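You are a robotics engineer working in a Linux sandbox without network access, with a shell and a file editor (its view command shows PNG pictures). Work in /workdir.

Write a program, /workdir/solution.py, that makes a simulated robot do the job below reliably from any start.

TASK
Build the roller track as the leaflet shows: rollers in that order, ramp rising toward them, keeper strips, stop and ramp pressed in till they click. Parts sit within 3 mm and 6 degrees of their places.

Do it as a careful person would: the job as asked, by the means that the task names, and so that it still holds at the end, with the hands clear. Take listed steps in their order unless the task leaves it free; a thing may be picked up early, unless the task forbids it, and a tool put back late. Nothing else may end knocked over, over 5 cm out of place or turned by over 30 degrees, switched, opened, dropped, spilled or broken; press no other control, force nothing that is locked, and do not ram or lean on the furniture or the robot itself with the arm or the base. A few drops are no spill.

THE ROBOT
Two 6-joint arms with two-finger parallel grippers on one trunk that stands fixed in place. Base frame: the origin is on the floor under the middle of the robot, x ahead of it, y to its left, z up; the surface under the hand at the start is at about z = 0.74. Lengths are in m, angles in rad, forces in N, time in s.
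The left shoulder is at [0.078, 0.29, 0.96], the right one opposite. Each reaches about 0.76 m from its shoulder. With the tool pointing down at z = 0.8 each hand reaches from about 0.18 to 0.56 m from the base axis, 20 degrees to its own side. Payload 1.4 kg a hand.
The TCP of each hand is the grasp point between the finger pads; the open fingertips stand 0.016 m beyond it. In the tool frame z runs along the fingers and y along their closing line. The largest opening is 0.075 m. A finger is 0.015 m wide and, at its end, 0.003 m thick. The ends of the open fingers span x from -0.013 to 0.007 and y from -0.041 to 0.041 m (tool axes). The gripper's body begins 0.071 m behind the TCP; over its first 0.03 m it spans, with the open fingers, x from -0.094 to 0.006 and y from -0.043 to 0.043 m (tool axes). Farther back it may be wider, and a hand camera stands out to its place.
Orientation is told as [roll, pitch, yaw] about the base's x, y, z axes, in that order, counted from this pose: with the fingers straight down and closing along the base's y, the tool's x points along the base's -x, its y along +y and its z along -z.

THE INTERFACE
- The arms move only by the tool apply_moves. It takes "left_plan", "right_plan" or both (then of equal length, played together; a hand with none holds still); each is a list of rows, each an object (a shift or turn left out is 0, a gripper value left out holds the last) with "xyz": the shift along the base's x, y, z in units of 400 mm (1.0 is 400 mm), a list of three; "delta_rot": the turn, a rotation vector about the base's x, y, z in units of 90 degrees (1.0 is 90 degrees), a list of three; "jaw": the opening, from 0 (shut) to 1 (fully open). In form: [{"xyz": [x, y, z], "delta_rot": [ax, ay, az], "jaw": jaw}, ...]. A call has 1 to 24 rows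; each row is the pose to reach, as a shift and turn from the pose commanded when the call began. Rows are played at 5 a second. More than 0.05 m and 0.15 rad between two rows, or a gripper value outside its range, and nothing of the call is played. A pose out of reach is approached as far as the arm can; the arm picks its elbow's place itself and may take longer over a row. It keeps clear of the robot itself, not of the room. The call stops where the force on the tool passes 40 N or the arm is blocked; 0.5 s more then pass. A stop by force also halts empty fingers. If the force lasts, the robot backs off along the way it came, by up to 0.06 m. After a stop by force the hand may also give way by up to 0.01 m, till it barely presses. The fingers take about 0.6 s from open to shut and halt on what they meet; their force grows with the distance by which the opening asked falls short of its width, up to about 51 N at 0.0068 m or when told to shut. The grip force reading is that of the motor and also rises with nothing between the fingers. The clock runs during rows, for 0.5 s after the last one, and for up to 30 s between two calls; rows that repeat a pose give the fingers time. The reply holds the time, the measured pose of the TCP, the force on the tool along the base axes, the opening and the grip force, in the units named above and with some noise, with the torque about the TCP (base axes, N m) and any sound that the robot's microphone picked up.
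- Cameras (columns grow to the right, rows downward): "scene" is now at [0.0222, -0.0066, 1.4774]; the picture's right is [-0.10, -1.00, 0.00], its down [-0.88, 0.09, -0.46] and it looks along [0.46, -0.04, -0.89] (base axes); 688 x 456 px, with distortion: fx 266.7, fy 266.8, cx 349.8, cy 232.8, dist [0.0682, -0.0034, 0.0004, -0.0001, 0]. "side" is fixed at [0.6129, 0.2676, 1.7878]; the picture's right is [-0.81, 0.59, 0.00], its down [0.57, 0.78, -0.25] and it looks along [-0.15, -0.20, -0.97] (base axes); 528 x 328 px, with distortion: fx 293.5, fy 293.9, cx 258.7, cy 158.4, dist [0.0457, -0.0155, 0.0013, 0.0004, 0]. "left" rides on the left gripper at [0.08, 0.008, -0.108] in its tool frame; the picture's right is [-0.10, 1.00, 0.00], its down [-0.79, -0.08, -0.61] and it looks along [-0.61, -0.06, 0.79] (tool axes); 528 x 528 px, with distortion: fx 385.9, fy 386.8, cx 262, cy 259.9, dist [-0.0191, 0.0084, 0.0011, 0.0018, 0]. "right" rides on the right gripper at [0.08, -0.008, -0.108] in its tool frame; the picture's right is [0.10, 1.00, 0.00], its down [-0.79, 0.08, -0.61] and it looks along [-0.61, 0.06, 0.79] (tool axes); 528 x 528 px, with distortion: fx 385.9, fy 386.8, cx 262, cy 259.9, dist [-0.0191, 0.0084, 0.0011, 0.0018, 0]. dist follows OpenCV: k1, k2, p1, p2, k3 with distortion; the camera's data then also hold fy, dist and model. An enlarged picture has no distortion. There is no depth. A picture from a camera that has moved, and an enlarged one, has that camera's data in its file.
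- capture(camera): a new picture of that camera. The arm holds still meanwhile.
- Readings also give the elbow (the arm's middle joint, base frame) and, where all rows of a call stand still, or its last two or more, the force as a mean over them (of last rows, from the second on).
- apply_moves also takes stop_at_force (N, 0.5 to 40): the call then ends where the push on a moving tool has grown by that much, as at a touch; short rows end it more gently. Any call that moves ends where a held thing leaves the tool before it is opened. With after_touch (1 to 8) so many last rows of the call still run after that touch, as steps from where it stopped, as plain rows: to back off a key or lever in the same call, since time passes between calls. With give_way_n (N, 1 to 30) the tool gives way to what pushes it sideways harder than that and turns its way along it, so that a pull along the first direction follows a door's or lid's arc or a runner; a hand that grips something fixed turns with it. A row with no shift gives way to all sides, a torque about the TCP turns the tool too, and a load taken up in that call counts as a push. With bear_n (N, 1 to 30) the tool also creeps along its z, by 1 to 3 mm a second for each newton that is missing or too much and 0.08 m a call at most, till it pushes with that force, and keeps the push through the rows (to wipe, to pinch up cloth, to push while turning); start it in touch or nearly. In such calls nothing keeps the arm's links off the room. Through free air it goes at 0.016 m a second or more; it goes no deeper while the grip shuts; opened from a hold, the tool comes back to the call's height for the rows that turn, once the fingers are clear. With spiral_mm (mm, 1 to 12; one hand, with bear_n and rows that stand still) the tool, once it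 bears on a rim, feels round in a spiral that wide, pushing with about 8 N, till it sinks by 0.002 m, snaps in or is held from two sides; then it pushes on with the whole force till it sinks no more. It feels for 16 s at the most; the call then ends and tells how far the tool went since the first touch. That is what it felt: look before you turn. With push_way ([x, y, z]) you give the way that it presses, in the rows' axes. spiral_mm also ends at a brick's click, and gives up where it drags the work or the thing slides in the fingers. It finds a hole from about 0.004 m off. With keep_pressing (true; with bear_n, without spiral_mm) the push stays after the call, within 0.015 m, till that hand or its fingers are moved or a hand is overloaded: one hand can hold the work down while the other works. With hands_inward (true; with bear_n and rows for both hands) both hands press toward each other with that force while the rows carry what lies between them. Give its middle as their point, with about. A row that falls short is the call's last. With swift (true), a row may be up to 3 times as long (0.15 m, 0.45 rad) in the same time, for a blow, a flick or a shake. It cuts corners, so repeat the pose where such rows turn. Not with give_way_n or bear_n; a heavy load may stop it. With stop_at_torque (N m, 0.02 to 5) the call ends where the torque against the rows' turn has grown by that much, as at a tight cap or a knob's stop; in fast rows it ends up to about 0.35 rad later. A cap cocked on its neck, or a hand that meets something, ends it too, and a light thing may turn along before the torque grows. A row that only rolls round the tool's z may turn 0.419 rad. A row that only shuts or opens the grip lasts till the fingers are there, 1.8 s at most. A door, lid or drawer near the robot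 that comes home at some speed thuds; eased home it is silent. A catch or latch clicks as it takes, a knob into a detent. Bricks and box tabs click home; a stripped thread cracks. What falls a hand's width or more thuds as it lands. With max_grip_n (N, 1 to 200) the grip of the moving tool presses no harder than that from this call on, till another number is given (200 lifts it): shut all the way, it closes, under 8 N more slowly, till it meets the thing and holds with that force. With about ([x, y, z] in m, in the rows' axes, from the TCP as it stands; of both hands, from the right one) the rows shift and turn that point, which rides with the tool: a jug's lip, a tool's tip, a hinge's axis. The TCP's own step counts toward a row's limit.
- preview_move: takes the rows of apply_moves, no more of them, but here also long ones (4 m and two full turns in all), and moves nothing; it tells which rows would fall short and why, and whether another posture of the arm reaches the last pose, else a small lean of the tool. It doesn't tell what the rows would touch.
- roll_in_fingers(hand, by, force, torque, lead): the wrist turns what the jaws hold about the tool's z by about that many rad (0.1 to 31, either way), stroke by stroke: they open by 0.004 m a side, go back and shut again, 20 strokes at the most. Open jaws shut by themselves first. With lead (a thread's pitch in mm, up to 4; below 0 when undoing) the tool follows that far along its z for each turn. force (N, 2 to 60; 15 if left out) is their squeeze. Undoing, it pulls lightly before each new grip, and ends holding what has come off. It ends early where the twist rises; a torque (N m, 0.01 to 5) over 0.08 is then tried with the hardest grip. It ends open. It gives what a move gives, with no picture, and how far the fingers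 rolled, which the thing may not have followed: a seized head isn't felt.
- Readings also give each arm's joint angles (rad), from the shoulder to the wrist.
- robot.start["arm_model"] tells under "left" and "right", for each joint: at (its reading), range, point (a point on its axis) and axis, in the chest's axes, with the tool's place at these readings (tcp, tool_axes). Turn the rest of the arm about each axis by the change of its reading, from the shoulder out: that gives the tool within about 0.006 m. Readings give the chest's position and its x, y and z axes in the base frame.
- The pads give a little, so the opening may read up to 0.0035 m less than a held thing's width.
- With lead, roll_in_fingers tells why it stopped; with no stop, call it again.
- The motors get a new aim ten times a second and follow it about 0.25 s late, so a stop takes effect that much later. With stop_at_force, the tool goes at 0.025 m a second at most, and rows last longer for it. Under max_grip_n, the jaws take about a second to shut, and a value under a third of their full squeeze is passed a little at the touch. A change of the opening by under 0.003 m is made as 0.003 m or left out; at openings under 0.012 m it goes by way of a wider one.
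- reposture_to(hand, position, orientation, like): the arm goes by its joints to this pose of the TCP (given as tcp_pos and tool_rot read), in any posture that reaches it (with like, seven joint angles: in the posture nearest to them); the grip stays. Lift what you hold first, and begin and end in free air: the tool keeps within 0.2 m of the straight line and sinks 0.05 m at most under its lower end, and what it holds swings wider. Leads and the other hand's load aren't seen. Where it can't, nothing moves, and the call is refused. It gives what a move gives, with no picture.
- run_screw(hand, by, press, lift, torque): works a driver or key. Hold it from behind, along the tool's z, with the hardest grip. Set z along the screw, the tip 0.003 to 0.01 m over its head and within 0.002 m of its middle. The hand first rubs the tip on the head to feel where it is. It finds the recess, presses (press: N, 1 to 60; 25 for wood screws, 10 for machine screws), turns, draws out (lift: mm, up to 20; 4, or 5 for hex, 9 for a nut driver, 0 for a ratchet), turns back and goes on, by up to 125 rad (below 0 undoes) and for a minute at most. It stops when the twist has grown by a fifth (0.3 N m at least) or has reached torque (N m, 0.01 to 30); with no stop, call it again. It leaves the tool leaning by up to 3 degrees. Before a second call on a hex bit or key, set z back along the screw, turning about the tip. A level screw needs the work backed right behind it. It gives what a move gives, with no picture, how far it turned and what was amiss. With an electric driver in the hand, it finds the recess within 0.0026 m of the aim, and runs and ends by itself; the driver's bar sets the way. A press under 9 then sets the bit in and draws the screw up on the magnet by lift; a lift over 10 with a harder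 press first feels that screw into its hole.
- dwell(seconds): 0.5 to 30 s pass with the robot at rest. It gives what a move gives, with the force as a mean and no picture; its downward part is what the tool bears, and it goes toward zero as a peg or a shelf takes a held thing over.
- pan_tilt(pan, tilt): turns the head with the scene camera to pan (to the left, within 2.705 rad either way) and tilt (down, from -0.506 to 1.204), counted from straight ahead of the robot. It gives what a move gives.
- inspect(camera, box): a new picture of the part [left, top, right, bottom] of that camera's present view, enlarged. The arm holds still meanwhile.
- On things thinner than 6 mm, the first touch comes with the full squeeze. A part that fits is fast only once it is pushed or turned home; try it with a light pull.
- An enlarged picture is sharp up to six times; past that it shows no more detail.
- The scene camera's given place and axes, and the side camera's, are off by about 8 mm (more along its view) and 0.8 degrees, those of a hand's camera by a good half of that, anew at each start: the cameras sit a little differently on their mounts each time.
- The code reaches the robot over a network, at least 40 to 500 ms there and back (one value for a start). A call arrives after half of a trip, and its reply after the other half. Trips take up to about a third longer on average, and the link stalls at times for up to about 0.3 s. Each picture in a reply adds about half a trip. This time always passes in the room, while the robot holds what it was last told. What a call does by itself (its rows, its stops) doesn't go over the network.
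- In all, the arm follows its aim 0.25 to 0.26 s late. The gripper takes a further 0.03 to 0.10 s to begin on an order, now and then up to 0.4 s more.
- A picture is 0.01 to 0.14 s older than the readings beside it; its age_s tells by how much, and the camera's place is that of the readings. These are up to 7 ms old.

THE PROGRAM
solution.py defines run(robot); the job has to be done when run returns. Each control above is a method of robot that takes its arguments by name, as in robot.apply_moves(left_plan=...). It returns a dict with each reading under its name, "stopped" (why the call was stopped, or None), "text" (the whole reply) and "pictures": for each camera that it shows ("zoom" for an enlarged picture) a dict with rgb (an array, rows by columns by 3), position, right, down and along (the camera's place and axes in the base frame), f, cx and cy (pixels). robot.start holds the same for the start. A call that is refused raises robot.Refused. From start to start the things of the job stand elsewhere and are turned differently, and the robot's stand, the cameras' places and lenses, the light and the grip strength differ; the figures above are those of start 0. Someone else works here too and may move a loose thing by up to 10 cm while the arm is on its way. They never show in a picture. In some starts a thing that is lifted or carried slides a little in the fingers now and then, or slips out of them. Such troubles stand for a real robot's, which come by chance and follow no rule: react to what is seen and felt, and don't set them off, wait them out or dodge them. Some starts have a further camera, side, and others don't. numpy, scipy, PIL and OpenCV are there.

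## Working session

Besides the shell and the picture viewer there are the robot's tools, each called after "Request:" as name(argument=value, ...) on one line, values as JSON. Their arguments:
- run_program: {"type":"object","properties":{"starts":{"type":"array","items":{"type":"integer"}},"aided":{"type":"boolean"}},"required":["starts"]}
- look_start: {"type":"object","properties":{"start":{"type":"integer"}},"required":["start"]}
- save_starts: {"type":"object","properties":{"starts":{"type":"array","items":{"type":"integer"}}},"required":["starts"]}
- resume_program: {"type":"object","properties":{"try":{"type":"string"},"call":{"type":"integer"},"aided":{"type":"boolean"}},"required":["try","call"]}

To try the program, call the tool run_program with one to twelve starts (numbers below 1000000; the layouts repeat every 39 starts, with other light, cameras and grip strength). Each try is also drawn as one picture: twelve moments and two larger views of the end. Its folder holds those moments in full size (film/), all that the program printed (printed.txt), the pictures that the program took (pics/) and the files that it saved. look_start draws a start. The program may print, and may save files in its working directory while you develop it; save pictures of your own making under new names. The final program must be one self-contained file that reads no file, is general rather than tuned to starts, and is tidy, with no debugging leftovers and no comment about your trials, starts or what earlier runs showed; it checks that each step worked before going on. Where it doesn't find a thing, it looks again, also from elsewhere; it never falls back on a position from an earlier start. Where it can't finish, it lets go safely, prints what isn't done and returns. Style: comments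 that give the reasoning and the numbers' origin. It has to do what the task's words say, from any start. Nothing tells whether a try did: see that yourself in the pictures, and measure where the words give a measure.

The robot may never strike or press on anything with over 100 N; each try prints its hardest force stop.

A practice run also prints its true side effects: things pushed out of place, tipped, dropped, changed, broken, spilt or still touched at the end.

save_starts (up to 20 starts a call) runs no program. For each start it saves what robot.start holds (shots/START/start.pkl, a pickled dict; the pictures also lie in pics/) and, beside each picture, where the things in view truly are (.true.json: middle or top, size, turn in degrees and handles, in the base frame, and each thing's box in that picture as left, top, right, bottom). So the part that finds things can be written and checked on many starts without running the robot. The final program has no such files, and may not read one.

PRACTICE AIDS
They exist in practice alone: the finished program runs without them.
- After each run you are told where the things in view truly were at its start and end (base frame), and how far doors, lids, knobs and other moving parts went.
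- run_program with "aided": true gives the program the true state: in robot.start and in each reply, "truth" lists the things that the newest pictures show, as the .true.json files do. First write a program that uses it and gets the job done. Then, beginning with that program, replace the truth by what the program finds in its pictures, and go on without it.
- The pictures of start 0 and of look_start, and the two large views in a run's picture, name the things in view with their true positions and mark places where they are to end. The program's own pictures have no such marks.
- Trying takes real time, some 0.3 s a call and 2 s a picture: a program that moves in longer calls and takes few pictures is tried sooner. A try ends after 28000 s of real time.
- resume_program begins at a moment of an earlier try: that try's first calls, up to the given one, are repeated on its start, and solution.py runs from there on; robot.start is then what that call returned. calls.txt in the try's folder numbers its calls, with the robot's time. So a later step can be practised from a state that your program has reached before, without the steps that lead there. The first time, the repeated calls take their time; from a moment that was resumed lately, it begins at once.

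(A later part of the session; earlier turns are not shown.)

```bash
cd /workdir && cat src/20_shape.py src/25_parts.py src/30_vision.py
```

```text
# ---------------------------------------------------------------- shapes

def box(x0, x1, y0, y1, z0, z1):
    return np.array([[x, y, z] for x in (x0, x1) for y in (y0, y1) for z in (z0, z1)], float)


def prism(xz, y0, y1):
    return np.array([[x, y, z] for x, z in xz for y in (y0, y1)], float)


def face_planes(V):
    E = ConvexHull(V).equations
    return E[np.unique(np.round(E, 5) + 0.0, axis=0, return_index=True)[1]]


class Shape:
    """A thing as convex solids (they hide and collide) and edges (they show in pictures).

    All is given in mm. An edge may be rounded: then it is the axis of the rounding,
    and the outline that a camera sees lies one radius beside it.
    """

    def __init__(self):
        self.corners, self.planes, self.edges = [], [], []

    def solid(self, V):
        self.corners.append(V * MM)
        self.planes.append(face_planes(V * MM))

    def line(self, a, b, weight=1.0):
        self.edges.append(np.r_[np.multiply(a, MM), np.multiply(b, MM), np.zeros(7), weight, weight])

    def path(self, points, weight=1.0):
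            self.line(a, b, weight)

    def body(self, V, radius=0.0, crease=0.5, keep=None):
        """A convex solid with its own edges; crease weighs those inside its outline."""
        self.solid(V)
        planes = face_planes(V)
        on = np.abs(V @ planes[:, :3].T + planes[:, 3]) < 1e-3
        core = np.array([v + np.linalg.lstsq(planes[o, :3], np.full(o.sum(), -radius), rcond=None)[0]
                         for v, o in zip(V, on)])
        for i in range(len(V)):
            for j in range(i):
                faces = np.flatnonzero(on[i] & on[j])
                if len(faces) == 2 and (keep is None or keep(V[i], V[j])):
                    n1, n2 = planes[faces, :3]
                    inner = crease if n1 @ n2 < 0.85 else 0.0  # facets of a round face don't show
                    self.edges.append(np.r_[core[i] * MM, core[j] * MM, n1, n2, radius * MM, 1.0, inner])

    def done(self):
        self.edges = np.array(self.edges).reshape(-1, 15)
        self.hull = np.vstack(self.corners)
        self.centres = np.array([V.mean(0) for V in self.corners])
        self.radii = np.array([np.linalg.norm(V - V.mean(0), axis=1).max() for V in self.corners])
        return self

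    def hides(self, P, eye, margin):
        """Which of the points P lie behind this shape, grown by margin, as seen from eye."""
        hidden = np.zeros(len(P), bool)
        ray = eye - P
        length = np.einsum("ij,ij->i", ray, ray)
        for E, c, r in zip(self.planes, self.centres, self.radii):
            t = np.clip(np.einsum("ij,ij->i", c - P, ray) / length, 0, 1)
            off = P + ray * t[:, None] - c
            near = np.flatnonzero((np.einsum("ij,ij->i", off, off) < (r + 2 * abs(margin)) ** 2) & ~hidden)
            if len(near):
                a = P[near] @ E[:, :3].T + E[:, 3] - margin
                b = ray[near] @ E[:, :3].T + 1e-12
                t = -a / b
                hidden[near] = np.where(b < 0, t, 0).max(1).clip(0) < np.where(b > 0, t, 1).min(1).clip(None, 1)
        return hidden

    def gap(self, P):
        """Distance of each point from the shape (a lower bound near edges; below 0 inside)."""
        return np.min([(P @ E[:, :3].T + E[:, 3]).max(1) for E in self.planes], axis=0)


# The parts' sizes, in mm, are measured from enlarged pictures of them.
# Channel frame: origin on the mat under its middle, the arrow points along -x.
NOTCHES = (np.arange(8) - 3.5) * 52


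def make_channel():
    s = Shape()
    s.solid(box(-240, 240, -34, 34, 0, 3))
    top = [(-240, 32)]
    for x in NOTCHES:
        top += [(x - 6, 32), (x - 3.4, 29), (x - 3.4, 22), (x + 3.4, 22), (x + 3.4, 29), (x + 6, 32)]
    top.append((240, 32))
    ends = [[(-240, 0), (-240, 32)]]
    for x in NOTCHES:
        ends += [[(x - 3.4, 0), (x - 3.4, 29), (x - 6, 32)], [(x + 3.4, 0), (x + 3.4, 29), (x + 6, 32)]]
    ends.append([(240, 0), (240, 32)])
    for k in (1, -1):
        s.solid(np.array([[x, k * y, z] for x in (-240, 240)
                          for y, z in ((31, 0), (31, 11), (32.4, 14), (34, 14), (34, 0))], float))
        s.solid(box(-240, 240, 22 * k, 25 * k, 0, 22))
        for a, b in zip(ends[::2], ends[1::2]):
            s.solid(prism(a + b, 22 * k, 25 * k))
        for y in (22 * k, 25 * k):
            # Short edges are all that fixes the place along the channel, so they weigh more.
            for (x0, z0), (x1, z1) in zip(top, top[1:]):
                s.line((x0, y, z0), (x1, y, z1), 1.0 if abs(x1 - x0) > 10 else 2.0)
            s.line((-240, y, 3), (240, y, 3), 0.6)
        for x, z in top:
            s.line((x, 22 * k, z), (x, 25 * k, z), 2.0)
        s.line((-240, 34 * k, 14), (240, 34 * k, 14))
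        s.line((-240, 32.4 * k, 14), (240, 32.4 * k, 14), 0.4)
        s.line((-240, 34 * k, 0), (240, 34 * k, 0), 0.3)
        for x in (-240, 240):
            s.path([(x, k * y, z) for y, z in ((34, 0), (34, 14), (32.4, 14))])
            s.path([(x, k * y, z) for y, z in ((31, 3), (25, 3), (25, 32))], 2.0)
            s.line((x, 22 * k, 32), (x, 22 * k, 24), 2.0)
    for x0 in (-240, -213, 204, 237):
        s.solid(box(x0, x0 + 3, -22, 22, 0, 24))
        for x in (x0, x0 + 3):
            s.line((x, -22, 24), (x, 22, 24), 1.5)
            s.line((x, -22, 3), (x, 22, 3), 1.0 if abs(x) < 240 else 0.0)
    s.path([(-200, -15, 3.2), (-200, 15, 3.2), (-80.3, 15, 3.2), (-80.3, -15, 3.2), (-200, -15, 3.2)])
    return s.done()


CHANNEL = make_channel()

# ---------------------------------------------------------------- pictures

BINS = 8  # edge directions told apart in the coarse search


class Picture:
    """One picture with its camera: projection, and maps of where edges lie."""

    def __init__(self, data, camera):
        self.rgb = data["rgb"]
        self.camera = camera
        self.size = np.array(self.rgb.shape[1::-1])
        self.f = np.array([data["f"], data.get("fy", data["f"])], float)
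        self.c = np.array([data["cx"], data["cy"]], float)
        self.dist = None if data.get("dist") is None else np.array(data["dist"], float)
        axes = np.array([data["right"], data["down"], data["along"]]).T
        self.told = pose(Rotation.from_matrix(axes).as_matrix(), data["position"])
        # The root evens out contrast, so that black parts keep their edges.
        self.tone = cv2.GaussianBlur(np.sqrt(self.rgb.astype(np.float32) + 8), (0, 0), 0.8)
        self._nearest = None
        self._grain = None

    def project(self, P):
        xy = P[..., :2] / np.maximum(P[..., 2:], 1e-3)
        if self.dist is not None:
            k1, k2, p1, p2, _ = self.dist
            x, y = xy[..., 0], xy[..., 1]
            r = np.minimum(x * x + y * y, 4.0)
            d = 1 + r * (k1 + r * k2)
            xy = np.stack([x * d + 2 * p1 * x * y + p2 * (r + 2 * x * x),
                           y * d + p1 * (r + 2 * y * y) + 2 * p2 * x * y], -1)
        return xy * self.f + self.c

    def rays(self, u):
        xy = (np.asarray(u, float).reshape(-1, 2) - self.c) / self.f
        if self.dist is not None:
            xy = cv2.undistortPoints(xy[:, None], np.eye(3), self.dist)[:, 0]
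        return np.c_[xy, np.ones(len(xy))]

    def inside(self, u, border=0):
        return np.all((u >= border) & (u <= self.size - 1 - border), axis=-1)

    def slopes(self):
        return [cv2.Sobel(self.tone, cv2.CV_32F, *d, scale=1 / 8) for d in ((1, 0), (0, 1))]

    @property
    def grain(self):
        """The slope that noise and the mat's mottle give; an edge must stand out of it."""
        if self._grain is None:
            gx, gy = self.slopes()
            self._grain = max(0.035, float(np.percentile(np.sqrt((gx * gx + gy * gy).sum(2))[::3, ::3], 40)))
        return self._grain

    def nearest_edges(self):
        """For each direction and pixel, the nearest edge pixel of about that direction."""
        if self._nearest is None:
            gx, gy = self.slopes()
            xx, xy, yy = (gx * gx).sum(2), (gx * gy).sum(2), (gy * gy).sum(2)
            angle = 0.5 * np.arctan2(2 * xy, xx - yy)
            strength = np.sqrt(xx + yy)
            gain = 60 / self.grain
            dx, dy = [np.clip(strength * gain * f(angle), -3e4, 3e4).astype(np.int16) for f in (np.cos, np.sin)]
            edge = cv2.Canny(dx, dy, 130, 240, L2gradient=True) > 0
            self._nearest = np.full((BINS,) + edge.shape + (2,), -999, np.int16)
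            for b in range(BINS):
                mask = edge & (np.abs(np.sin(angle - b * np.pi / BINS)) < 0.36)
                if mask.any():
                    label = cv2.distanceTransformWithLabels((~mask).astype(np.uint8), cv2.DIST_L2, 3,
                                                            labelType=cv2.DIST_LABEL_PIXEL)[1]
                    self._nearest[b] = np.argwhere(mask)[:, ::-1].astype(np.int16)[label - 1]
        return self._nearest

    def edge_offsets(self, u, n, reach):
        """How far along the normals n the best edge lies from the pixels u (nan: none)."""
        s = np.arange(-reach - 1.5, reach + 1.51, 0.5)
        along = np.c_[n[:, 1], -n[:, 0]]
        profile = 0
        for k in (-1.5, 0, 1.5):
            m = (u[:, None] + n[:, None] * s[:, None] + along[:, None] * k).astype(np.float32)
            profile = profile + cv2.remap(self.tone, m[..., 0], m[..., 1], cv2.INTER_LINEAR,
                                          borderMode=cv2.BORDER_REPLICATE) / 3
        g = np.linalg.norm(profile[:, 3:] - profile[:, :-3], axis=2) / 1.5
        s = (s[3:] + s[:-3]) / 2
        mid = g[:, 1:-1]
        peak = (mid >= g[:, 2:]) & (mid > g[:, :-2]) & (mid > 1.8 * self.grain)
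        merit = peak * np.minimum(mid / self.grain, 10) * np.exp(-(s[1:-1] / (0.7 * reach)) ** 2)
        j = merit.argmax(1) + 1
        i = np.arange(len(j))
        bend = np.minimum(g[i, j - 1] - 2 * g[i, j] + g[i, j + 1], -1e-6)
        return np.where(merit.max(1) > 0, s[j] + 0.25 * (g[i, j - 1] - g[i, j + 1]) / bend, np.nan)


def outline(pic, shape, T, hiders=(), step=5.0):
    """Points on the edges that show of a shape at T: places, edge directions, weights.

    T and the poses of the hiders (shape, pose, margin) are in the camera's frame.
    """
    eye = inv(T)[:3, 3]
    E = shape.edges
    a, d = E[:, :3], E[:, 3:6] - E[:, :3]
    sight = eye - a - d / 2
    span = np.linalg.norm(np.cross(d, unit(sight)), axis=1) / np.linalg.norm(sight, axis=1) * pic.f[0] / step
    count = np.clip(np.round(span), span > 0.4, 200).astype(int)
    i = np.repeat(np.arange(len(E)), count)
    t = (np.arange(len(i)) - np.repeat(np.cumsum(count) - count, count) + 0.75) / (count[i] + 0.5)
    P, D, E = a[i] + d[i] * t[:, None], unit(d)[i], E[i]
    n1, n2, radius = E[:, 6:9], E[:, 9:12], E[:, 12:13]
    sight = unit(eye - P)
    front1, front2 = [np.einsum("ij,ij->i", n, sight) >= 0 for n in (n1, n2)]
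    out = unit(np.cross(D, sight))
    out *= np.sign(np.einsum("ij,ij->i", out, n1 + n2))[:, None]
    rim = front1 != front2
    P = P + radius * np.where(rim[:, None], out, unit(n1 + n2))
    # A rounded edge is tested where the sharp corner of its solid is.
    probe = P + radius * unit(n1 + n2) * 0.75
    w = np.where(rim, E[:, 13], E[:, 14] * front1)
    C = apply(T, P)
    keep = (w > 0) & (C[:, 2] > 0.03) & pic.inside(pic.project(C), 3)
    keep[keep] = ~shape.hides(probe[keep], eye, -0.15 * MM)
    for other, at, margin in hiders:
        back = inv(at)
        keep[keep] = ~other.hides(apply(back, C[keep]), back[:3, 3], margin)
    return P[keep], D[keep], w[keep]


def linearise(pic, P, D, T):
    """Pixels, edge normals, and how a small motion in the shape's frame shifts the edges."""
    C = apply(T, P)
    u = pic.project(C)
    flow = np.stack([(pic.project(C + T[:3, k] * 1e-5) - u) / 1e-5 for k in range(3)], -1)
    t = unit(np.einsum("ijk,ik->ij", flow, D))
    n = np.c_[-t[:, 1], t[:, 0]]
    push = np.einsum("ij,ijk->ik", n, flow)
    return u, n, np.c_[push, np.cross(P, push)]


class Fit:
    """T: pose in the camera's frame. info: what the picture tells of a motion in the shape's
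    frame. share: the part of the outline that lies on edges. seen: the outline's length, px."""

    def __init__(self, T, info=None, share=0.0, seen=0.0, strain=0.0):
        self.T, self.share, self.seen, self.strain = T, share, seen, strain
        self.info = np.zeros((6, 6)) if info is None else info


def search(pic, shape, T, spread, hiders, keep):
    """Coarse search round T: the best few distinct values of xi, for poses T * motion(spread @ xi)."""
    P, D, w = outline(pic, shape, T, hiders, 4.0)
    if len(P) < 12:
        return []
    rng = np.random.default_rng(0)
    pick = rng.permutation(len(P))[:350]
    P, D, w = P[pick], D[pick], w[pick]
    u, n, J = linearise(pic, P, D, T)
    J = J @ spread
    sway = float(np.sqrt(np.mean((J * J).sum(1))))
    if sway < 1.0:
        return [np.zeros(spread.shape[1])]
    bins = np.round(np.arctan2(n[:, 1], n[:, 0]) / np.pi * BINS).astype(int) % BINS
    nearest = pic.nearest_edges()
    P32, top = P.astype(np.float32), pic.size - 1

    def misses(xi, m=len(P)):
        v = xi @ spread.T
        R = (T[:3, :3] @ Rotation.from_rotvec(v[:, 3:]).as_matrix()).astype(np.float32)
        u = pic.project(P32[:m] @ R.transpose(0, 2, 1) + apply(T, v[:, :3])[:, None].astype(np.float32))
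        at = np.clip(u + 0.5, 0, top).astype(int)
        return nearest[bins[:m], at[..., 1], at[..., 0]] - u

    def merit(xi, width, m=len(P)):
        miss = (misses(xi, m) ** 2).sum(2)
        return np.exp(-miss / (2 * width ** 2)) @ w[:m] / w[:m].sum() - 0.002 * (xi * xi).sum(1)

    k = spread.shape[1]
    xi = rng.normal(size=(int(np.clip(12 * sway ** 2, 60, 4000)), k)) * 1.2
    xi[0] = 0
    width = float(np.clip(sway / 4, 1.5, 7))
    xi = xi[np.argsort(-merit(xi, width, min(len(P), 160)))[:int(np.clip(5 * sway, 12, 90))]]
    for width in np.geomspace(width, 1.0, 9):
        miss = misses(xi)
        weight = w / (1 + (miss * miss).sum(2) / width ** 2) ** 2 / (width ** 2 * len(P) / 60)
        JW = J.T * weight[:, None]
        pull = JW @ (miss * n).sum(2)[..., None] - xi[..., None]
        xi = xi + np.linalg.solve(JW @ J + np.eye(k), pull)[..., 0]
    best = []
    for x in xi[np.argsort(-merit(xi, 1.0))]:
        if all(np.sqrt(np.mean((J @ (x - y)) ** 2)) > 1.2 for y in best):
            best.append(x)
        if len(best) == keep:
            break
    return best


def refine(pic, shape, T0, spread, xi, hiders, reaches=(3.0, 2.0, 1.5)):
    """Pull the outline onto the edges next to it, to a fraction of a pixel."""
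    k = spread.shape[1]
    P, D, w = outline(pic, shape, T0 @ motion(spread @ xi), hiders, 4.0)
    if len(P) < 12:
        return Fit(T0)
    # Neighbouring points err alike, so a whole outline counts as 40 independent ones at most.
    trust = 1 / (0.3 ** 2 * max(1.0, w.sum() / 40))
    for reach in reaches:
        u, n, J = linearise(pic, P, D, T0 @ motion(spread @ xi))
        miss = pic.edge_offsets(u, n, reach)
        found = np.isfinite(miss)
        miss, A, step = np.nan_to_num(miss), J @ spread, np.zeros(k)
        for _ in range(3):
            left = miss - A @ step
            weight = found * w * trust / (1 + (left / (0.4 * reach)) ** 2)
            step = np.linalg.solve((A.T * weight) @ A + np.eye(k), (A.T * weight) @ miss - xi)
        xi = xi + step
    share = (found * w * np.exp(-0.5 * ((miss - A @ step) / 0.7) ** 2)).sum() / w.sum()
    return Fit(T0 @ motion(spread @ xi), (J.T * weight) @ J, share, 4.0 * w.sum(), float(xi @ xi))


def fit_shape(pic, shape, T, spread, hiders=(), keep=3):
    """The pose near T that best explains the picture.

    spread (6 x k) holds the standard motions, in the shape's frame, by which T may be off.
    """
    fits = [refine(pic, shape, T, spread, xi, hiders) for xi in search(pic, shape, T, spread, hiders, keep)]
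    return max(fits, key=lambda f: f.share - 0.002 * f.strain, default=Fit(T))
```

```bash
cd /workdir && cat dev/lib.py dev/mont.py dev/base0.py dev/ef.py dev/errmodel.py
```

```text
import glob,pickle,sys,json
sys.path.insert(0,'/workdir/dev')
for _f in sorted(glob.glob('/workdir/src/*.py')): exec(compile(open(_f).read(),_f,'exec'))
from mont import mont
np.set_printoptions(precision=4,suppress=True,linewidth=170)
def overlay(pic,items,hiders=(),scale=1,gam=1.,step=5):
    im=cv2.resize((255*(pic.rgb/255.)**gam).astype(np.uint8),None,fx=scale,fy=scale,interpolation=cv2.INTER_CUBIC)
    for k,(sh,T) in enumerate(items):
        P,D,w=outline(pic,sh,T,hiders,step/scale)
        for u in pic.project(apply(T,P)):
            u=(u+.5)*scale-.5; cv2.circle(im,(int(round(u[0]*8)),int(round(u[1]*8))),5,[(255,0,255),(0,255,0),(0,255,255)][k%3],-1,cv2.LINE_AA,3)
    return im
def loadpic(f):
    p=json.load(open(f+'.json')); p['rgb']=cv2.imread(f+'.png')[...,::-1].copy(); return p
import pickle,sys,cv2,numpy as np
def mont(ims,cols,out,size=None,labels=None):
    if size: ims=[cv2.resize(i,(size,int(size*i.shape[0]/i.shape[1])),interpolation=cv2.INTER_AREA) for i in ims]
    H=max(i.shape[0] for i in ims);W=max(i.shape[1] for i in ims)
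    rows=(len(ims)+cols-1)//cols; M=np.zeros((rows*H,cols*W,3),np.uint8)
    for k,i in enumerate(ims):
        y,x=k//cols*H,k%cols*W; M[y:y+i.shape[0],x:x+i.shape[1]]=i
        if labels: cv2.putText(M,labels[k],(x+3,y+14),0,.5,(255,255,0),1)
    cv2.imwrite(out,M[...,::-1])
if __name__=='__main__':
    L=pickle.load(open(sys.argv[1],'rb'))
    if len(sys.argv)==2:
        print([(i,l['tag'],l['pic']['rgb'].shape[0],round(l['pic']['f'])) for i,l in enumerate(L)])
    else:
        idx=[int(a) for a in sys.argv[2].split(',')]
        mont([L[i]['pic']['rgb'] for i in idx],int(sys.argv[3]) if len(sys.argv)>3 else 3,'/tmp/m.png',int(sys.argv[4]) if len(sys.argv)>4 else None,[f"{i} {L[i]['tag']}" for i in idx])
import numpy as np, cv2, pickle
from scipy.spatial.transform import Rotation as Ro
np.set_printoptions(precision=4,suppress=True,linewidth=170)
DOWN=np.diag([-1.,1,-1])
def rv(v): return cv2.Rodrigues(np.asarray(v,float))[0]
def logR(R): return Ro.from_matrix(R).as_rotvec()
def TT(R=None,p=(0,0,0)):
    T=np.eye(4); 
    if R is not None: T[:3,:3]=R
    T[:3,3]=p; return T
def inv(T): return TT(T[:3,:3].T,-T[:3,:3].T@T[:3,3])
def Rx(a): return rv([a,0,0])
def Ry(a): return rv([0,a,0])
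def Rz(a): return rv([0,0,a])
def rpy2R(r): return Rz(r[2])@Ry(r[1])@Rx(r[0])@DOWN
def R2rpy(R): return Ro.from_matrix(R@DOWN.T).as_euler('xyz')
SG={'left':1,'right':-1}
LO=np.array([-2.58309,-1.53589,0.03491,-1.53589,0.03491,-2.05949]); HI=np.array([3.01942,2.05949,3.05433,1.53589,3.10669,2.05949])
def joints(h):
    s=SG[h]
    P=np.array([[.06,.3*s,.96],[.08,.3*s,.96],[.08,.3*s,1.224],[.02,.3*s,1.469],[.02,.3*s,1.543],[.02,.3*s,1.543]])
    A=np.array([[0,0,-s],[0,1,0],[0,1,0],[0,1,0],[-s,0,0],[0,1,0.]])
    T0=TT(np.array([[1,0,0],[0,0,-s],[0,s,0.]]),[.064,.1337*s,1.543])
    return P,A,T0
def fk(h,q,frames=False):
    P,A,T0=joints(h); T=np.eye(4); F=[]
    for p,a,t in zip(P,A,q):
        R=rv(a*t); T=T@TT(R,p-R@p); F.append((T[:3,:3]@p+T[:3,3],T[:3,:3]@a,T))
    return (T@T0,F) if frames else T@T0
def ik(h,T):
    s=SG[h]; R=T[:3,:3]; W=T[:3,3]-.1663*R[:,2]-.044*R[:,0]-[.06,.3*s,.96]
    az=np.arctan2(W[1],W[0]); Rl=Rz(-az)@R; z=Rl[:,2]
    q5=np.arccos(np.clip(-s*z[1],-1,1)); ph=np.arctan2(z[0],z[2])%(2*np.pi)
    r=np.hypot(W[0],W[1])-.02-.074*np.sin(ph); zz=W[2]-.074*np.cos(ph)
    L1,L2=.264,np.hypot(.06,.245); d=np.hypot(r,zz); c=(d*d-L1*L1-L2*L2)/(2*L1*L2)
    e=np.arccos(np.clip(c,-1,1)); q3=e+np.arctan2(.06,.245)
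    q2=np.arctan2(r,zz)-np.arctan2(L2*np.sin(e),L1+L2*np.cos(e)); q4=ph-q2-q3
    q=np.array([-s*az,q2,q3,q4,q5,0.])
    D=fk(h,q)[:3,:3].T@R; q[5]=-s*np.arctan2(D[1,0],D[0,0])
    return q,L1+L2-d
def reach(h,T,m=0.03):
    q,sl=ik(h,T); return sl>0.004 and np.all(q>LO+m) and np.all(q<HI-m)
def q6(r,h): 
    q=r[h+'_joint angles']; return np.array([q[0],q[1],*q[3:]])
def tool(r,h): return TT(rpy2R(r[h+'_tool_rot']),r[h+'_tcp_pos'])
def campose(p): return TT(np.array([p['right'],p['down'],p['along']]).T,p['position'])
def camtool(h):
    s=SG[h]; M=np.array([[-.1*s,.995,0],[-.785,-.079*s,-.614],[-.611,-.061*s,.789]]).T
    return TT(Ro.from_matrix(M).as_matrix(),[.08,.008*s,-.108])
class Bot:
    def __init__(s,robot):
        s.rb=robot; s.r=robot.start; s.cmd={h:tool(s.r,h) for h in SG}; s.log=[]
    def go(s,h,T,jaw=None,step=.04,astep=.13,extra=0,**k):
        C=s.cmd[h]; d=T[:3,3]-C[:3,3]; w=logR(T[:3,:3]@C[:3,:3].T)
        n=int(max(1,np.ceil(np.linalg.norm(d)/step),np.ceil(np.linalg.norm(w)/astep)))
        if n+extra>24:
            s.go(h,TT(rv(w/2)@C[:3,:3],C[:3,3]+d/2),jaw,step,astep,0,**k); return s.go(h,T,jaw,step,astep,extra,**k)
        rows=[{'xyz':list(d*min(1,(i+1)/n)/.4),'delta_rot':list(w*min(1,(i+1)/n)/(np.pi/2))} for i in range(n+extra)]
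        if jaw is not None:
            for r in rows: r['jaw']=jaw
        s.r=s.rb.apply_moves(**{h+'_plan':rows},**k); s.cmd[h]=T.copy()
        if s.r['stopped']: print('STOPPED',s.r['stopped'])
        return s.r
    def zoom(s,cam,box,tag=''):
        r=s.rb.inspect(camera=cam,box=[int(b) for b in box]); p=r['pictures']['zoom']
        s.log.append(dict(tag=tag,cam=cam,pic=p,r={k:v for k,v in s.r.items() if k not in('pictures','text','arm_model')})); return p
    def cap(s,cam,tag=''):
        r=s.rb.capture(camera=cam); p=r['pictures'][cam]
        s.log.append(dict(tag=tag,cam=cam,pic=p,r={k:v for k,v in s.r.items() if k not in('pictures','text','arm_model')})); return p
    def save(s): pickle.dump(s.log,open('log.pkl','wb'))
def view_pose(h,pt,R,dist,px=(264,200)):
    C=camtool(h); ray=np.array([(px[0]-262)/386,(px[1]-260)/386,1]); ray/=np.linalg.norm(ray)
    return TT(R,np.array(pt)-R@(C[:3,3]+C[:3,:3]@ray*dist))
def jgo(s,h,T,jaw=None):
    C=s.cmd[h]; q0=ik(h,C)[0]; q1=ik(h,T)[0]
    n=int(max(1,np.ceil(np.linalg.norm(T[:3,3]-C[:3,3])/.04)))
    while True:
        W=[C]+[TT(fk(h,q0+(q1-q0)*(i+1)/n)[:3,:3],C[:3,3]+(T[:3,3]-C[:3,3])*(i+1)/n) for i in range(n)]
        if max(np.linalg.norm(logR(b[:3,:3]@a[:3,:3].T)) for a,b in zip(W,W[1:]))<.14: break
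        n+=1
    W=W[1:]
    while W:
        C=s.cmd[h]; k=[]
        while W and len(k)<18: k.append(W.pop(0))
        rows=[{'xyz':list((X[:3,3]-C[:3,3])/.4),'delta_rot':list(logR(X[:3,:3]@C[:3,:3].T)/(np.pi/2))} for X in k]
        if jaw is not None:
            for r in rows: r['jaw']=jaw
        s.r=s.rb.apply_moves(**{h+'_plan':rows}); s.cmd[h]=k[-1]
        if s.r['stopped']: print('STOPPED',s.r['stopped'])
Bot.jgo=jgo
def RR(yaw,out=0,lean=0): return Rz(np.radians(yaw))@Ry(-np.radians(out))@Rx(np.radians(lean))@DOWN
exec(open('/workdir/dev/base0.py').read())
from scipy.optimize import least_squares
from scipy.spatial import ConvexHull
def project(p,Pc):
    x=Pc[...,0]/Pc[...,2]; y=Pc[...,1]/Pc[...,2]
    if 'dist' in p and p['dist'] is not None:
        k1,k2,p1,p2,k3=p['dist']; r=x*x+y*y; d=1+r*(k1+r*(k2+r*k3))
        x,y=x*d+2*p1*x*y+p2*(r+2*x*x), y*d+p1*(r+2*y*y)+2*p2*x*y
    return np.stack([p['f']*x+p['cx'],p.get('fy',p['f'])*y+p['cy']],-1)
def app(T,P): return P@T[:3,:3].T+T[:3,3]
def box(x0,x1,y0,y1,z0,z1): return np.array([[x,y,z] for x in(x0,x1) for y in (y0,y1) for z in (z0,z1)])
def prism(xz,y0,y1): return np.array([[x,y,z] for x,z in xz for y in (y0,y1)])
def planes(V):
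    E=ConvexHull(V).equations; _,i=np.unique(np.round(E,6)+0.,axis=0,return_index=True); return E[i]
def hidden(P,c,solids,eps=1.5e-4):
    h=np.zeros(len(P),bool); D=c-P
    for E in solids:
        a=P@E[:,:3].T+E[:,3]+eps; b=D@E[:,:3].T
        with np.errstate(divide='ignore',invalid='ignore'): t=-a/b
        t0=np.where(b<0,t,0).max(1); t1=np.where(b>0,t,1).min(1)
        h|=(np.maximum(t0,0)<np.minimum(t1,1))&~((b==0)&(a>0)).any(1)
    return h
def draw(p,T,edges,solids,scale=1,gam=1.):
    im=cv2.resize((255*(p['rgb']/255.)**gam).astype(np.uint8),None,fx=scale,fy=scale,interpolation=cv2.INTER_CUBIC); c=inv(T)[:3,3]
    for a,b in edges:
        a=np.array(a);b=np.array(b);n=int(max(3,min(600,np.linalg.norm(a-b)/np.linalg.norm((a+b)/2-c)*p['f']*scale/5))); P=a+(b-a)*((np.arange(n)+.5)/n)[:,None]
        P=P[~hidden(P,c,solids)]; Pc=app(T,P); Pc=Pc[Pc[:,2]>.01]
        for u in project(p,Pc):
            u=(u+.5)*scale-.5
            if abs(u).max()<3000: cv2.circle(im,(int(round(u[0]*8)),int(round(u[1]*8))),6,(255,0,255),-1,cv2.LINE_AA,3)
    return im
def se3(v): return TT(rv(v[3:]),v[:3])
def snap(p,T,edges,solids,r,step=6):
    """returns edge index, t, target px, normal"""
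    c=inv(T)[:3,3]; E=np.array(edges); I=[];Tt=[]
    for i,(a,b) in enumerate(E):
        n=int(max(2,min(400,np.linalg.norm(a-b)/np.linalg.norm((a+b)/2-c)*p['f']/step))); I+=[i]*n; Tt+=list((np.arange(n)+1)/(n+1))
    I=np.array(I);Tt=np.array(Tt); D=E[I,1]-E[I,0]; P=E[I,0]+D*Tt[:,None]
    Pc=app(T,P); ok=Pc[:,2]>.02; u=project(p,Pc); H,W=p['rgb'].shape[:2]
    ok&=(u[:,0]>r)&(u[:,0]<W-r)&(u[:,1]>r)&(u[:,1]<H-r)
    I,Tt,D,P,u=I[ok],Tt[ok],D[ok],P[ok],u[ok]; ok=~hidden(P,c,solids); I,Tt,D,P,u=I[ok],Tt[ok],D[ok],P[ok],u[ok]
    t=project(p,app(T,P+D*1e-3))-u; t/=np.linalg.norm(t,axis=1)[:,None]; n=np.c_[-t[:,1],t[:,0]]
    im=cv2.GaussianBlur(np.sqrt(p['rgb'].astype(np.float32)+5),(0,0),.7); s=np.arange(-r-1,r+1.01,.5); pr=0
    for k in(-2,-1,0,1,2):
        m=(u[:,None]+n[:,None]*s[None,:,None]+t[:,None]*k).astype(np.float32); pr=pr+cv2.remap(im,m[...,0],m[...,1],cv2.INTER_LINEAR)/5
    g=np.linalg.norm(pr[:,2:]-pr[:,:-2],axis=2); s=s[1:-1]
    pk=(g[:,1:-1]>=g[:,2:])&(g[:,1:-1]>g[:,:-2])&(g[:,1:-1]>.25); sc=np.where(pk,np.minimum(g[:,1:-1],1.)*np.exp(-(s[1:-1]/(.6*r))**2),0)
    j=sc.argmax(1)+1; ok=sc.max(1)>0; a=np.arange(len(j)); g0,g1,g2=g[a,j-1],g[a,j],g[a,j+1]
    off=s[j]+.25*(g0-g2)/np.minimum(g0-2*g1+g2,-1e-6)
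    return I[ok],Tt[ok],(u+n*off[:,None])[ok],n[ok]
def bundle(pics,Ts,model,par,free,radii=(6,4,3,2)):
    par=dict(par)
    for r in radii:
        e,s=model(par); s=[planes(v) for v in s]; M=[snap(p,T,e,s,r) for p,T in zip(pics,Ts)]
        def res(x):
            q=dict(par); q.update({k:par[k]+x[i]*1e-3 for i,k in enumerate(free)}); E=np.array(model(q)[0]); o=[]
            for j,(p,T,(I,t,u,n)) in enumerate(zip(pics,Ts,M)):
                P=E[I,0]+(E[I,1]-E[I,0])*t[:,None]; d=x[len(free)+6*j:][:6]*np.array([1e-3]*3+[5e-3]*3)
                o.append(((project(p,app(se3(d)@T,P))-u)*n).sum(1))
            return np.concatenate(o+[x*.05])
        z=least_squares(res,np.zeros(len(free)+6*len(pics)),loss='cauchy',f_scale=r/4,max_nfev=12); x=z.x
        par.update({k:par[k]+x[i]*1e-3 for i,k in enumerate(free)})
        Ts=[se3(x[len(free)+6*j:][:6]*np.array([1e-3]*3+[5e-3]*3))@T for j,T in enumerate(Ts)]
    print('med res',np.median(abs(z.fun)),len(z.fun))
    return par,Ts
def pnp(p,P,u,T0):
    def res(x): return np.r_[(project(p,app(se3(x)@T0,np.array(P,float)))-np.array(u)).ravel(),x*[20,20,20,5,5,5]]
    z=least_squares(res,np.zeros(6)); print('pnp',np.round(z.fun[:-6],1)); return se3(z.x)@T0
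def loadpic(f):
    import json; p=json.load(open(f+'.json')); p['rgb']=cv2.imread(f+'.png')[...,::-1].copy(); return p
def chan(q):
    g=lambda k:q[k]; L=.24; W=.034; H=.032; S=[];E=[]
    S.append(box(-L,L,-W,W,0,q['zb']))
    nx=[q['n0']+q['pitch']*(i-3.5) for i in range(8)]
    prof=[(-L,H)]
    for x in nx: prof+=[(x-q['nc'],H),(x-q['nw'],q['zc']),(x-q['nw'],q['zn']),(x+q['nw'],q['zn']),(x+q['nw'],q['zc']),(x+q['nc'],H)]
    prof.append((L,H))
    for s in(1,-1):
        S.append(box(-L,L,s*q['yl'],s*W,0,q['zl'])); S.append(box(-L,L,s*q['yi'],s*q['yo'],0,q['zn']))
        for i in range(9):
            a=[(-L,0),(-L,H)] if i==0 else [(nx[i-1]+q['nw'],0),(nx[i-1]+q['nw'],q['zc']),(nx[i-1]+q['nc'],H)]
            b=[(L,0),(L,H)] if i==8 else [(nx[i]-q['nw'],0),(nx[i]-q['nw'],q['zc']),(nx[i]-q['nc'],H)]
            S.append(prism(a+b,s*q['yi'],s*q['yo']))
        for y in(q['yi'],q['yo']):
            E+=[((a[0],s*y,a[1]),(b[0],s*y,b[1])) for a,b in zip(prof,prof[1:])]
            E.append(((-L,s*y,q['zb']),(L,s*y,q['zb'])))
        E+=[((x,s*q['yi'],z),(x,s*q['yo'],z)) for x,z in prof]
        for y,z in((q['yl'],q['zl']),(W,q['zl']),(W,0),(q['yl'],q['zb'])): E.append(((-L,s*y,z),(L,s*y,z)))
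        for x in(-L,L):
            pts=[(W,0),(W,q['zl']),(q['yl'],q['zl']),(q['yl'],q['zb']),(q['yo'],q['zb']),(q['yo'],H)]
            E+=[((x,s*a[0],a[1]),(x,s*b[0],b[1])) for a,b in zip(pts,pts[1:])]
            E.append(((x,s*q['yi'],H),(x,s*q['yi'],q['zw'])))
    for x in(-L,L): E.append(((x,-W,0),(x,W,0)))
    for x0,x1 in((-L,q['s0']),(q['s1'],q['s2']),(q['r2'],q['r1']),(q['r0'],L)):
        S.append(box(x0,x1,-q['yi'],q['yi'],0,q['zw']))
        for x in(x0,x1):
            E.append(((x,-q['yi'],q['zw']),(x,q['yi'],q['zw'])))
            if abs(x)<L: E.append(((x,-q['yi'],q['zb']),(x,q['yi'],q['zb'])))
        for s in(1,-1): E.append(((x0,s*q['yi'],q['zw']),(x1,s*q['yi'],q['zw'])))
    a0,a1,ay=q['a0'],q['a1'],q['ay']; z=q['zb']+.0002
    E+=[((a0,-ay,z),(a0,ay,z)),((a1,-ay,z),(a1,ay,z)),((a0,ay,z),(a1,ay,z)),((a0,-ay,z),(a1,-ay,z))]
    return E,S
CP=dict(zb=.003,yl=.032,zl=.016,yi=.022,yo=.0255,n0=-.004,pitch=.05,nc=.006,nw=.0033,zc=.029,zn=.022,zw=.026,s0=-.2375,s1=-.215,s2=-.2125,r2=.205,r1=.2075,r0=.2375,a0=-.2,a1=-.08,ay=.015)
exec(open('dev/lib.py').read())
out=pickle.load(open('dev/cal.pkl','rb'))
def q6(r,h): q=r[h+'_joint angles']; return np.array([q[0],q[1],*q[3:]])
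MT={'left':pose(rot([-0.4963,-0.5476,1.6021]),[.08,.0077,-.107]),'right':pose(rot([-0.5335,-0.4839,1.4159]),[.08,-.0079,-.1075])}
def torques(h,q):
    T,P,A=chain(h,q)
    ms=[(1.2,(P[1]+P[2])/2,2),(1.0,(P[2]+P[3])/2,3),(.4,(P[3]+P[4])/2,4),(.35,P[4],5),(.8,apply(T,[-.03,0,-.09]),6)]
    return np.array([sum(np.cross(p-P[i],[0,0,-9.81*m])@A[i] for m,p,k in ms if k>i) for i in range(6)])
def feats(h,q,lag):
    T,P,A=chain(h,q); J=np.vstack([np.cross(A,T[:3,3]-P).T,A.T]); tq=torques(h,q); R=T[:3,:3]
    B=np.block([[R,0*R],[0*R,R]]); W=np.vstack([-skew(T[:3,3]-[.06,.3*SIDE[h],.96]),np.eye(3)])
    F={'off':J*.05,'mount':B@adjoint(MT[h])*([.004]*3+[.007]*3),'comp':J*tq*.01,'back':J*np.tanh(lag/.003)*.003,'gs':J*np.tanh(tq/.05)*.01,'gain':J*q*.03,
       'sin':np.c_[J*np.sin(q),J*np.cos(q)]*.03,'sin2':np.c_[J*np.sin(2*q),J*np.cos(2*q)]*.03,'sin3':np.c_[J*np.sin(3*q),J*np.cos(3*q)]*.03,'base':np.c_[np.eye(6)[:,:3]*.005,W*.02],'rotb':np.eye(6)[:,3:]*.05,'rott':B[:,3:]*.05,'trt':B[:,:3]*.005,'trb':np.eye(6)[:,:3]*.005,
       'rotq':np.hstack([np.eye(6)[:,3:]*x*.03 for x in q]),'rottq':np.hstack([B[:,3:]*x*.03 for x in q])}
    for i in range(6): F['gs%d'%i]=(J*np.tanh(tq/.05)*.02)[:,i:i+1]
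    return F
data={}
for s in out:
   for h in HANDS:
    D=[o for o in out[s] if o[0]==h]; Q=np.array([joint_angles(h,o[6]@inv(MT[h]))[0] for o in D])
    lag=np.array([joint_angles(h,o[8])[0] for o in D])-Q; lag-=np.median(lag,0)
    Y=[];Fs=[];Cs=[]
    for q,l,d in zip(Q,lag,D):
        T=chain(h,q)[0]; Tm=d[7]@inv(d[2])@inv(MT[h]); Y.append(np.r_[Tm[:3,3]-T[:3,3],log_rot(Tm[:3,:3]@T[:3,:3].T)]); Fs.append(feats(h,q,l)); Ad=adjoint(shift(*-T[:3,3])@d[7]); Cs.append(Ad@np.linalg.inv(d[3])@Ad.T)
    data[s,h]=(np.array(Y),Fs,Q,np.array(Cs),[d[4] for d in D])

def test(keys,show=False):
    R=[]
    for k,(Y,Fs,Q,C,sh) in data.items():
        A=np.array([np.hstack([F[k] for k in keys]) for F in Fs]); Wm=np.linalg.inv(np.linalg.cholesky(C+np.diag([.0003**2]*3+[.001**2]*3)))
        Aw=Wm@A; Yw=(Wm@Y[...,None])[...,0]; w=np.ones(len(Y)); I=np.eye(A.shape[2])
        for it in range(8):
            H=np.einsum('n,nij,nik->njk',w,Aw,Aw); g=np.einsum('n,nij,ni->nj',w,Aw,Yw); x=np.linalg.solve(H.sum(0)+I,g.sum(0)); w=1/(1+((Yw-Aw@x)**2).sum(1)/30)
        r=np.array([Y[i]-A[i]@np.linalg.solve(H.sum(0)-H[i]+I,g.sum(0)-g[i]) for i in range(16)]); R+=list(r)
        if show:
            o=0
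            print(k,'bad',[(i,round(w[i],2),round(sh[i],2)) for i in range(len(w)) if w[i]<.4])
            for kk in keys:
                n=Fs[0][kk].shape[1]; print('    ',kk,np.round(x[o:o+n],2)); o+=n
    R=np.array(R); print('%-40s'%'+'.join(keys),np.round(np.median(abs(R[:,:3]),0)*1.48e3,2),np.round(np.median(abs(R[:,3:]),0)*1.48/DEG,2))
if __name__=='__main__':
  b=['off','mount','back']
  test(b)
  for k in 'comp gs gain base trb'.split(): test(b+[k])
  b+=['base']
  for k in 'comp gs gain sin sin2 rotq rottq'.split(): test(b+[k])
  test(b+['comp'],True)
  print(np.sqrt(np.median(np.diagonal(data[0,'left'][3],axis1=1,axis2=2),0))*([1e3]*3+[1/DEG]*3))
```

View /workdir/start0/pics/000_scene.png

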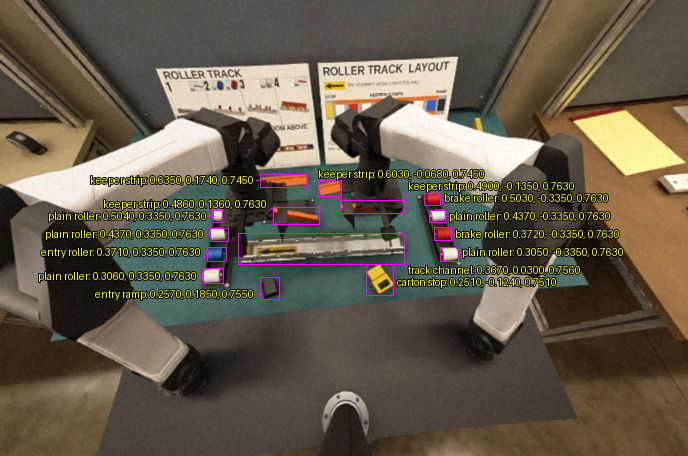

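```bash
cd /workdir && python3 dev/mont.py runs/007_start0/log.pkl 8,9,10,11,12,13 3 && python3 -c "
import json
d=json.load(open('shots/0/pics/000_scene.true.json'))
print(json.dumps(d)[:3000])
"; ls shots/0/pics runs
```

```text
{"time_s": 0.0, "things": [{"name": "track channel", "centre": [0.367, 0.03, 0.756], "size": [0.48, 0.068, 0.032], "yaw": -92.0, "tilt": 0, "foot_top_z": [0.74, 0.772], "box": [238, 233, 404, 264]}, {"name": "plain roller", "centre": [0.306, 0.335, 0.763], "size": [0.036, 0.048, 0.036], "yaw": 0.0, "tilt": 11, "foot_top_z": [0.742, 0.784], "box": [203, 268, 223, 283]}, {"name": "brake roller", "centre": [0.372, -0.335, 0.763], "size": [0.036, 0.048, 0.036], "yaw": 0.0, "tilt": 11, "foot_top_z": [0.742, 0.784], "box": [434, 227, 451, 240]}, {"name": "plain roller", "centre": [0.437, 0.335, 0.763], "size": [0.036, 0.048, 0.036], "yaw": 0.0, "tilt": 11, "foot_top_z": [0.742, 0.784], "box": [210, 228, 228, 241]}, {"name": "plain roller", "centre": [0.504, 0.335, 0.763], "size": [0.036, 0.048, 0.036], "yaw": 0.0, "tilt": 11, "foot_top_z": [0.742, 0.784], "box": [213, 210, 222, 222]}, {"name": "brake roller", "centre": [0.503, -0.335, 0.763], "size": [0.036, 0.048, 0.036], "yaw": 0.0, "tilt": 11, "foot_top_z": [0.742, 0.784], "box": [424, 193, 440, 205]}, {"name": "plain roller", "centre": [0.437, -0.335, 0.763], "size": [0.036, 0.048, 0.036], "yaw": 0.0, "tilt": 11, "foot_top_z": [0.742, 0.784], "box": [429, 210, 445, 222]}, {"name": "plain roller", "centre": [0.305, -0.335, 0.763], "size": [0.036, 0.048, 0.036], "yaw": 0.0, "tilt": 11, "foot_top_z": [0.742, 0.784], "box": [440, 247, 458, 261]}, {"name": "entry roller", "centre": [0.371, 0.335, 0.763], "size": [0.036, 0.048, 0.036], "yaw": 0.0, "tilt": 11, "foot_top_z": [0.742, 0.784], "box": [207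, 247, 226, 261]}, {"name": "keeper strip", "centre": [0.635, 0.174, 0.745], "size": [0.202, 0.013, 0.038], "yaw": 91.0, "tilt": 82, "foot_top_z": [0.736, 0.754], "box": [260, 174, 307, 187]}, {"name": "keeper strip", "centre": [0.486, 0.136, 0.763], "size": [0.202, 0.013, 0.038], "yaw": 73.0, "tilt": 0, "foot_top_z": [0.744, 0.782], "box": [273, 207, 319, 224]}, {"name": "keeper strip", "centre": [0.49, -0.135, 0.763], "size": [0.202, 0.013, 0.038], "yaw": -90.0, "tilt": 0, "foot_top_z": [0.744, 0.782], "box": [340, 200, 404, 213]}, {"name": "keeper strip", "centre": [0.603, -0.068, 0.745], "size": [0.202, 0.013, 0.038], "yaw": 101.0, "tilt": 82, "foot_top_z": [0.736, 0.754], "box": [318, 180, 341, 196]}, {"name": "carton stop", "centre": [0.251, -0.124, 0.751], "size": [0.023, 0.05, 0.07], "yaw": -154.0, "tilt": 92, "foot_top_z": [0.739, 0.764], "box": [366, 264, 393, 295]}, {"name": "entry ramp", "centre": [0.257, 0.185, 0.755], "size": [0.029, 0.043, 0.041], "yaw": -75.0, "tilt": 90, "foot_top_z": [0.74, 0.769], "box": [260, 277, 279, 299]}]}
runs:
003_start0
004_start0
005_start0
005_start13
005_start8
006_start0
007_start0
008_start0

shots/0/pics:
000_left.json
000_left.png
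000_left.true.json
000_right.json
000_right.png
000_right.true.json
000_scene.json
000_scene.png
000_scene.true.json
000_side.json
000_side.png
000_side.true.json
```

View /tmp/m.png

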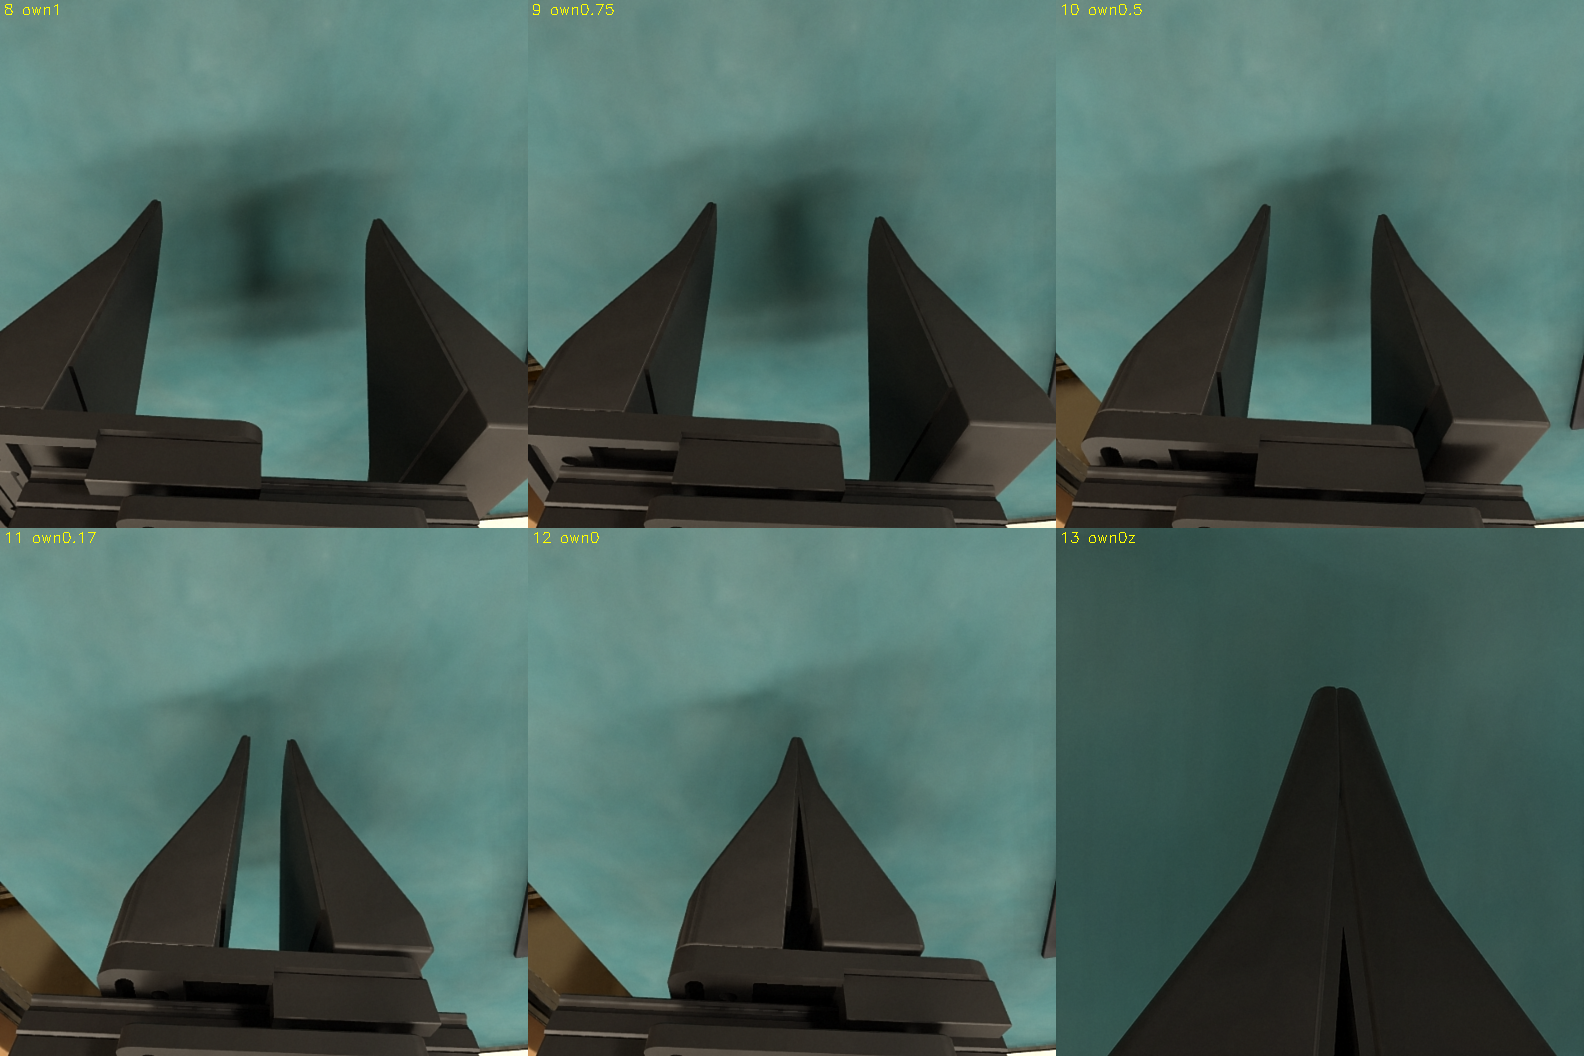

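```bash
cd /workdir && python3 dev/mont.py runs/008_start0/log.pkl && python3 dev/mont.py runs/008_start0/log.pkl 1,4,7,10,13,2 3 && cat dev/e4.py
```

```text
[(0, 'xz_own', 528, 386), (1, 'xz', 528, 386), (2, 'xzz', 528, 1121), (3, 'yz_body_own', 528, 386), (4, 'yz_body', 528, 386), (5, 'yz_bodyz', 528, 1121), (6, 'yz_body0_own', 528, 386), (7, 'yz_body0', 528, 386), (8, 'yz_body0z', 528, 1121), (9, 'yz_cam_own', 528, 386), (10, 'yz_cam', 528, 386), (11, 'yz_camz', 528, 1121), (12, 'xz45_own', 528, 386), (13, 'xz45', 528, 386), (14, 'xz45z', 528, 1121)]
def run(robot):
    b=Bot(robot)
    b.jgo('left',TT(DOWN,[.3,.35,.95]))
    for tag,yaw,jaw in (('xz',0,1),('yz_body',90,1),('yz_body0',90,0),('yz_cam',-80,1),('xz45',-45,.5)):
        T=TT(RR(yaw),[.36,-.08,.83]); print(tag,reach('right',T)); b.jgo('right',T,jaw); b.go('right',T,jaw,extra=3)
        pr=b.cap('right',tag+'_own')
        Tl=view_pose('left',[.36,-.08,.90],RR(-90,48),.36,(264,170)); print(reach('left',Tl),Tl[:3,3]); b.jgo('left',Tl)
        p=b.cap('left',tag); b.log[-1]['own']=pr
        c=inv(campose(p))@np.r_[.36,-.08,.845,1]; u=p['f']*c[:2]/c[2]+[p['cx'],p['cy']]; u=np.clip(u,90,438); b.zoom('left',[u[0]-90,u[1]-90,u[0]+90,u[1]+90],tag+'z'); b.log[-1]['own']=pr
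    b.jgo('left',TT(DOWN,[.3,.35,.95]))
    h='right'
    for base in (TT(RR(0,5),[.42,-.1,.82]),TT(RR(90,0),[.33,-.2,.82])):
      b.jgo(h,TT(base[:3,:3],base[:3,3]+[0,0,.04]))
      for step in (.04,.008):
        for d in [(0,0),(0,0),(.001,0),(.002,0),(.003,0),(0,.001),(0,.002),(0,.003),(0,0)]:
            T=TT(base[:3,:3],base[:3,3]+[*d,0])
            b.go(h,TT(T[:3,:3],T[:3,3]+[0,-.012,.03])); b.go(h,T,step=step); e1=tool(b.r,h)[:3,3]-T[:3,3]
            r=robot.dwell(seconds=.5); e2=tool(r,h)[:3,3]-T[:3,3]
            T2=TT(T[:3,:3],T[:3,3]-[0,0,.012]); b.go(h,T2,step=step); e3=tool(b.r,h)[:3,3]-T2[:3,3]
            print(step,d,np.round(e1*1e3,1),np.round(e2*1e3,1),np.round(e3*1e3,1))
    b.save()
```

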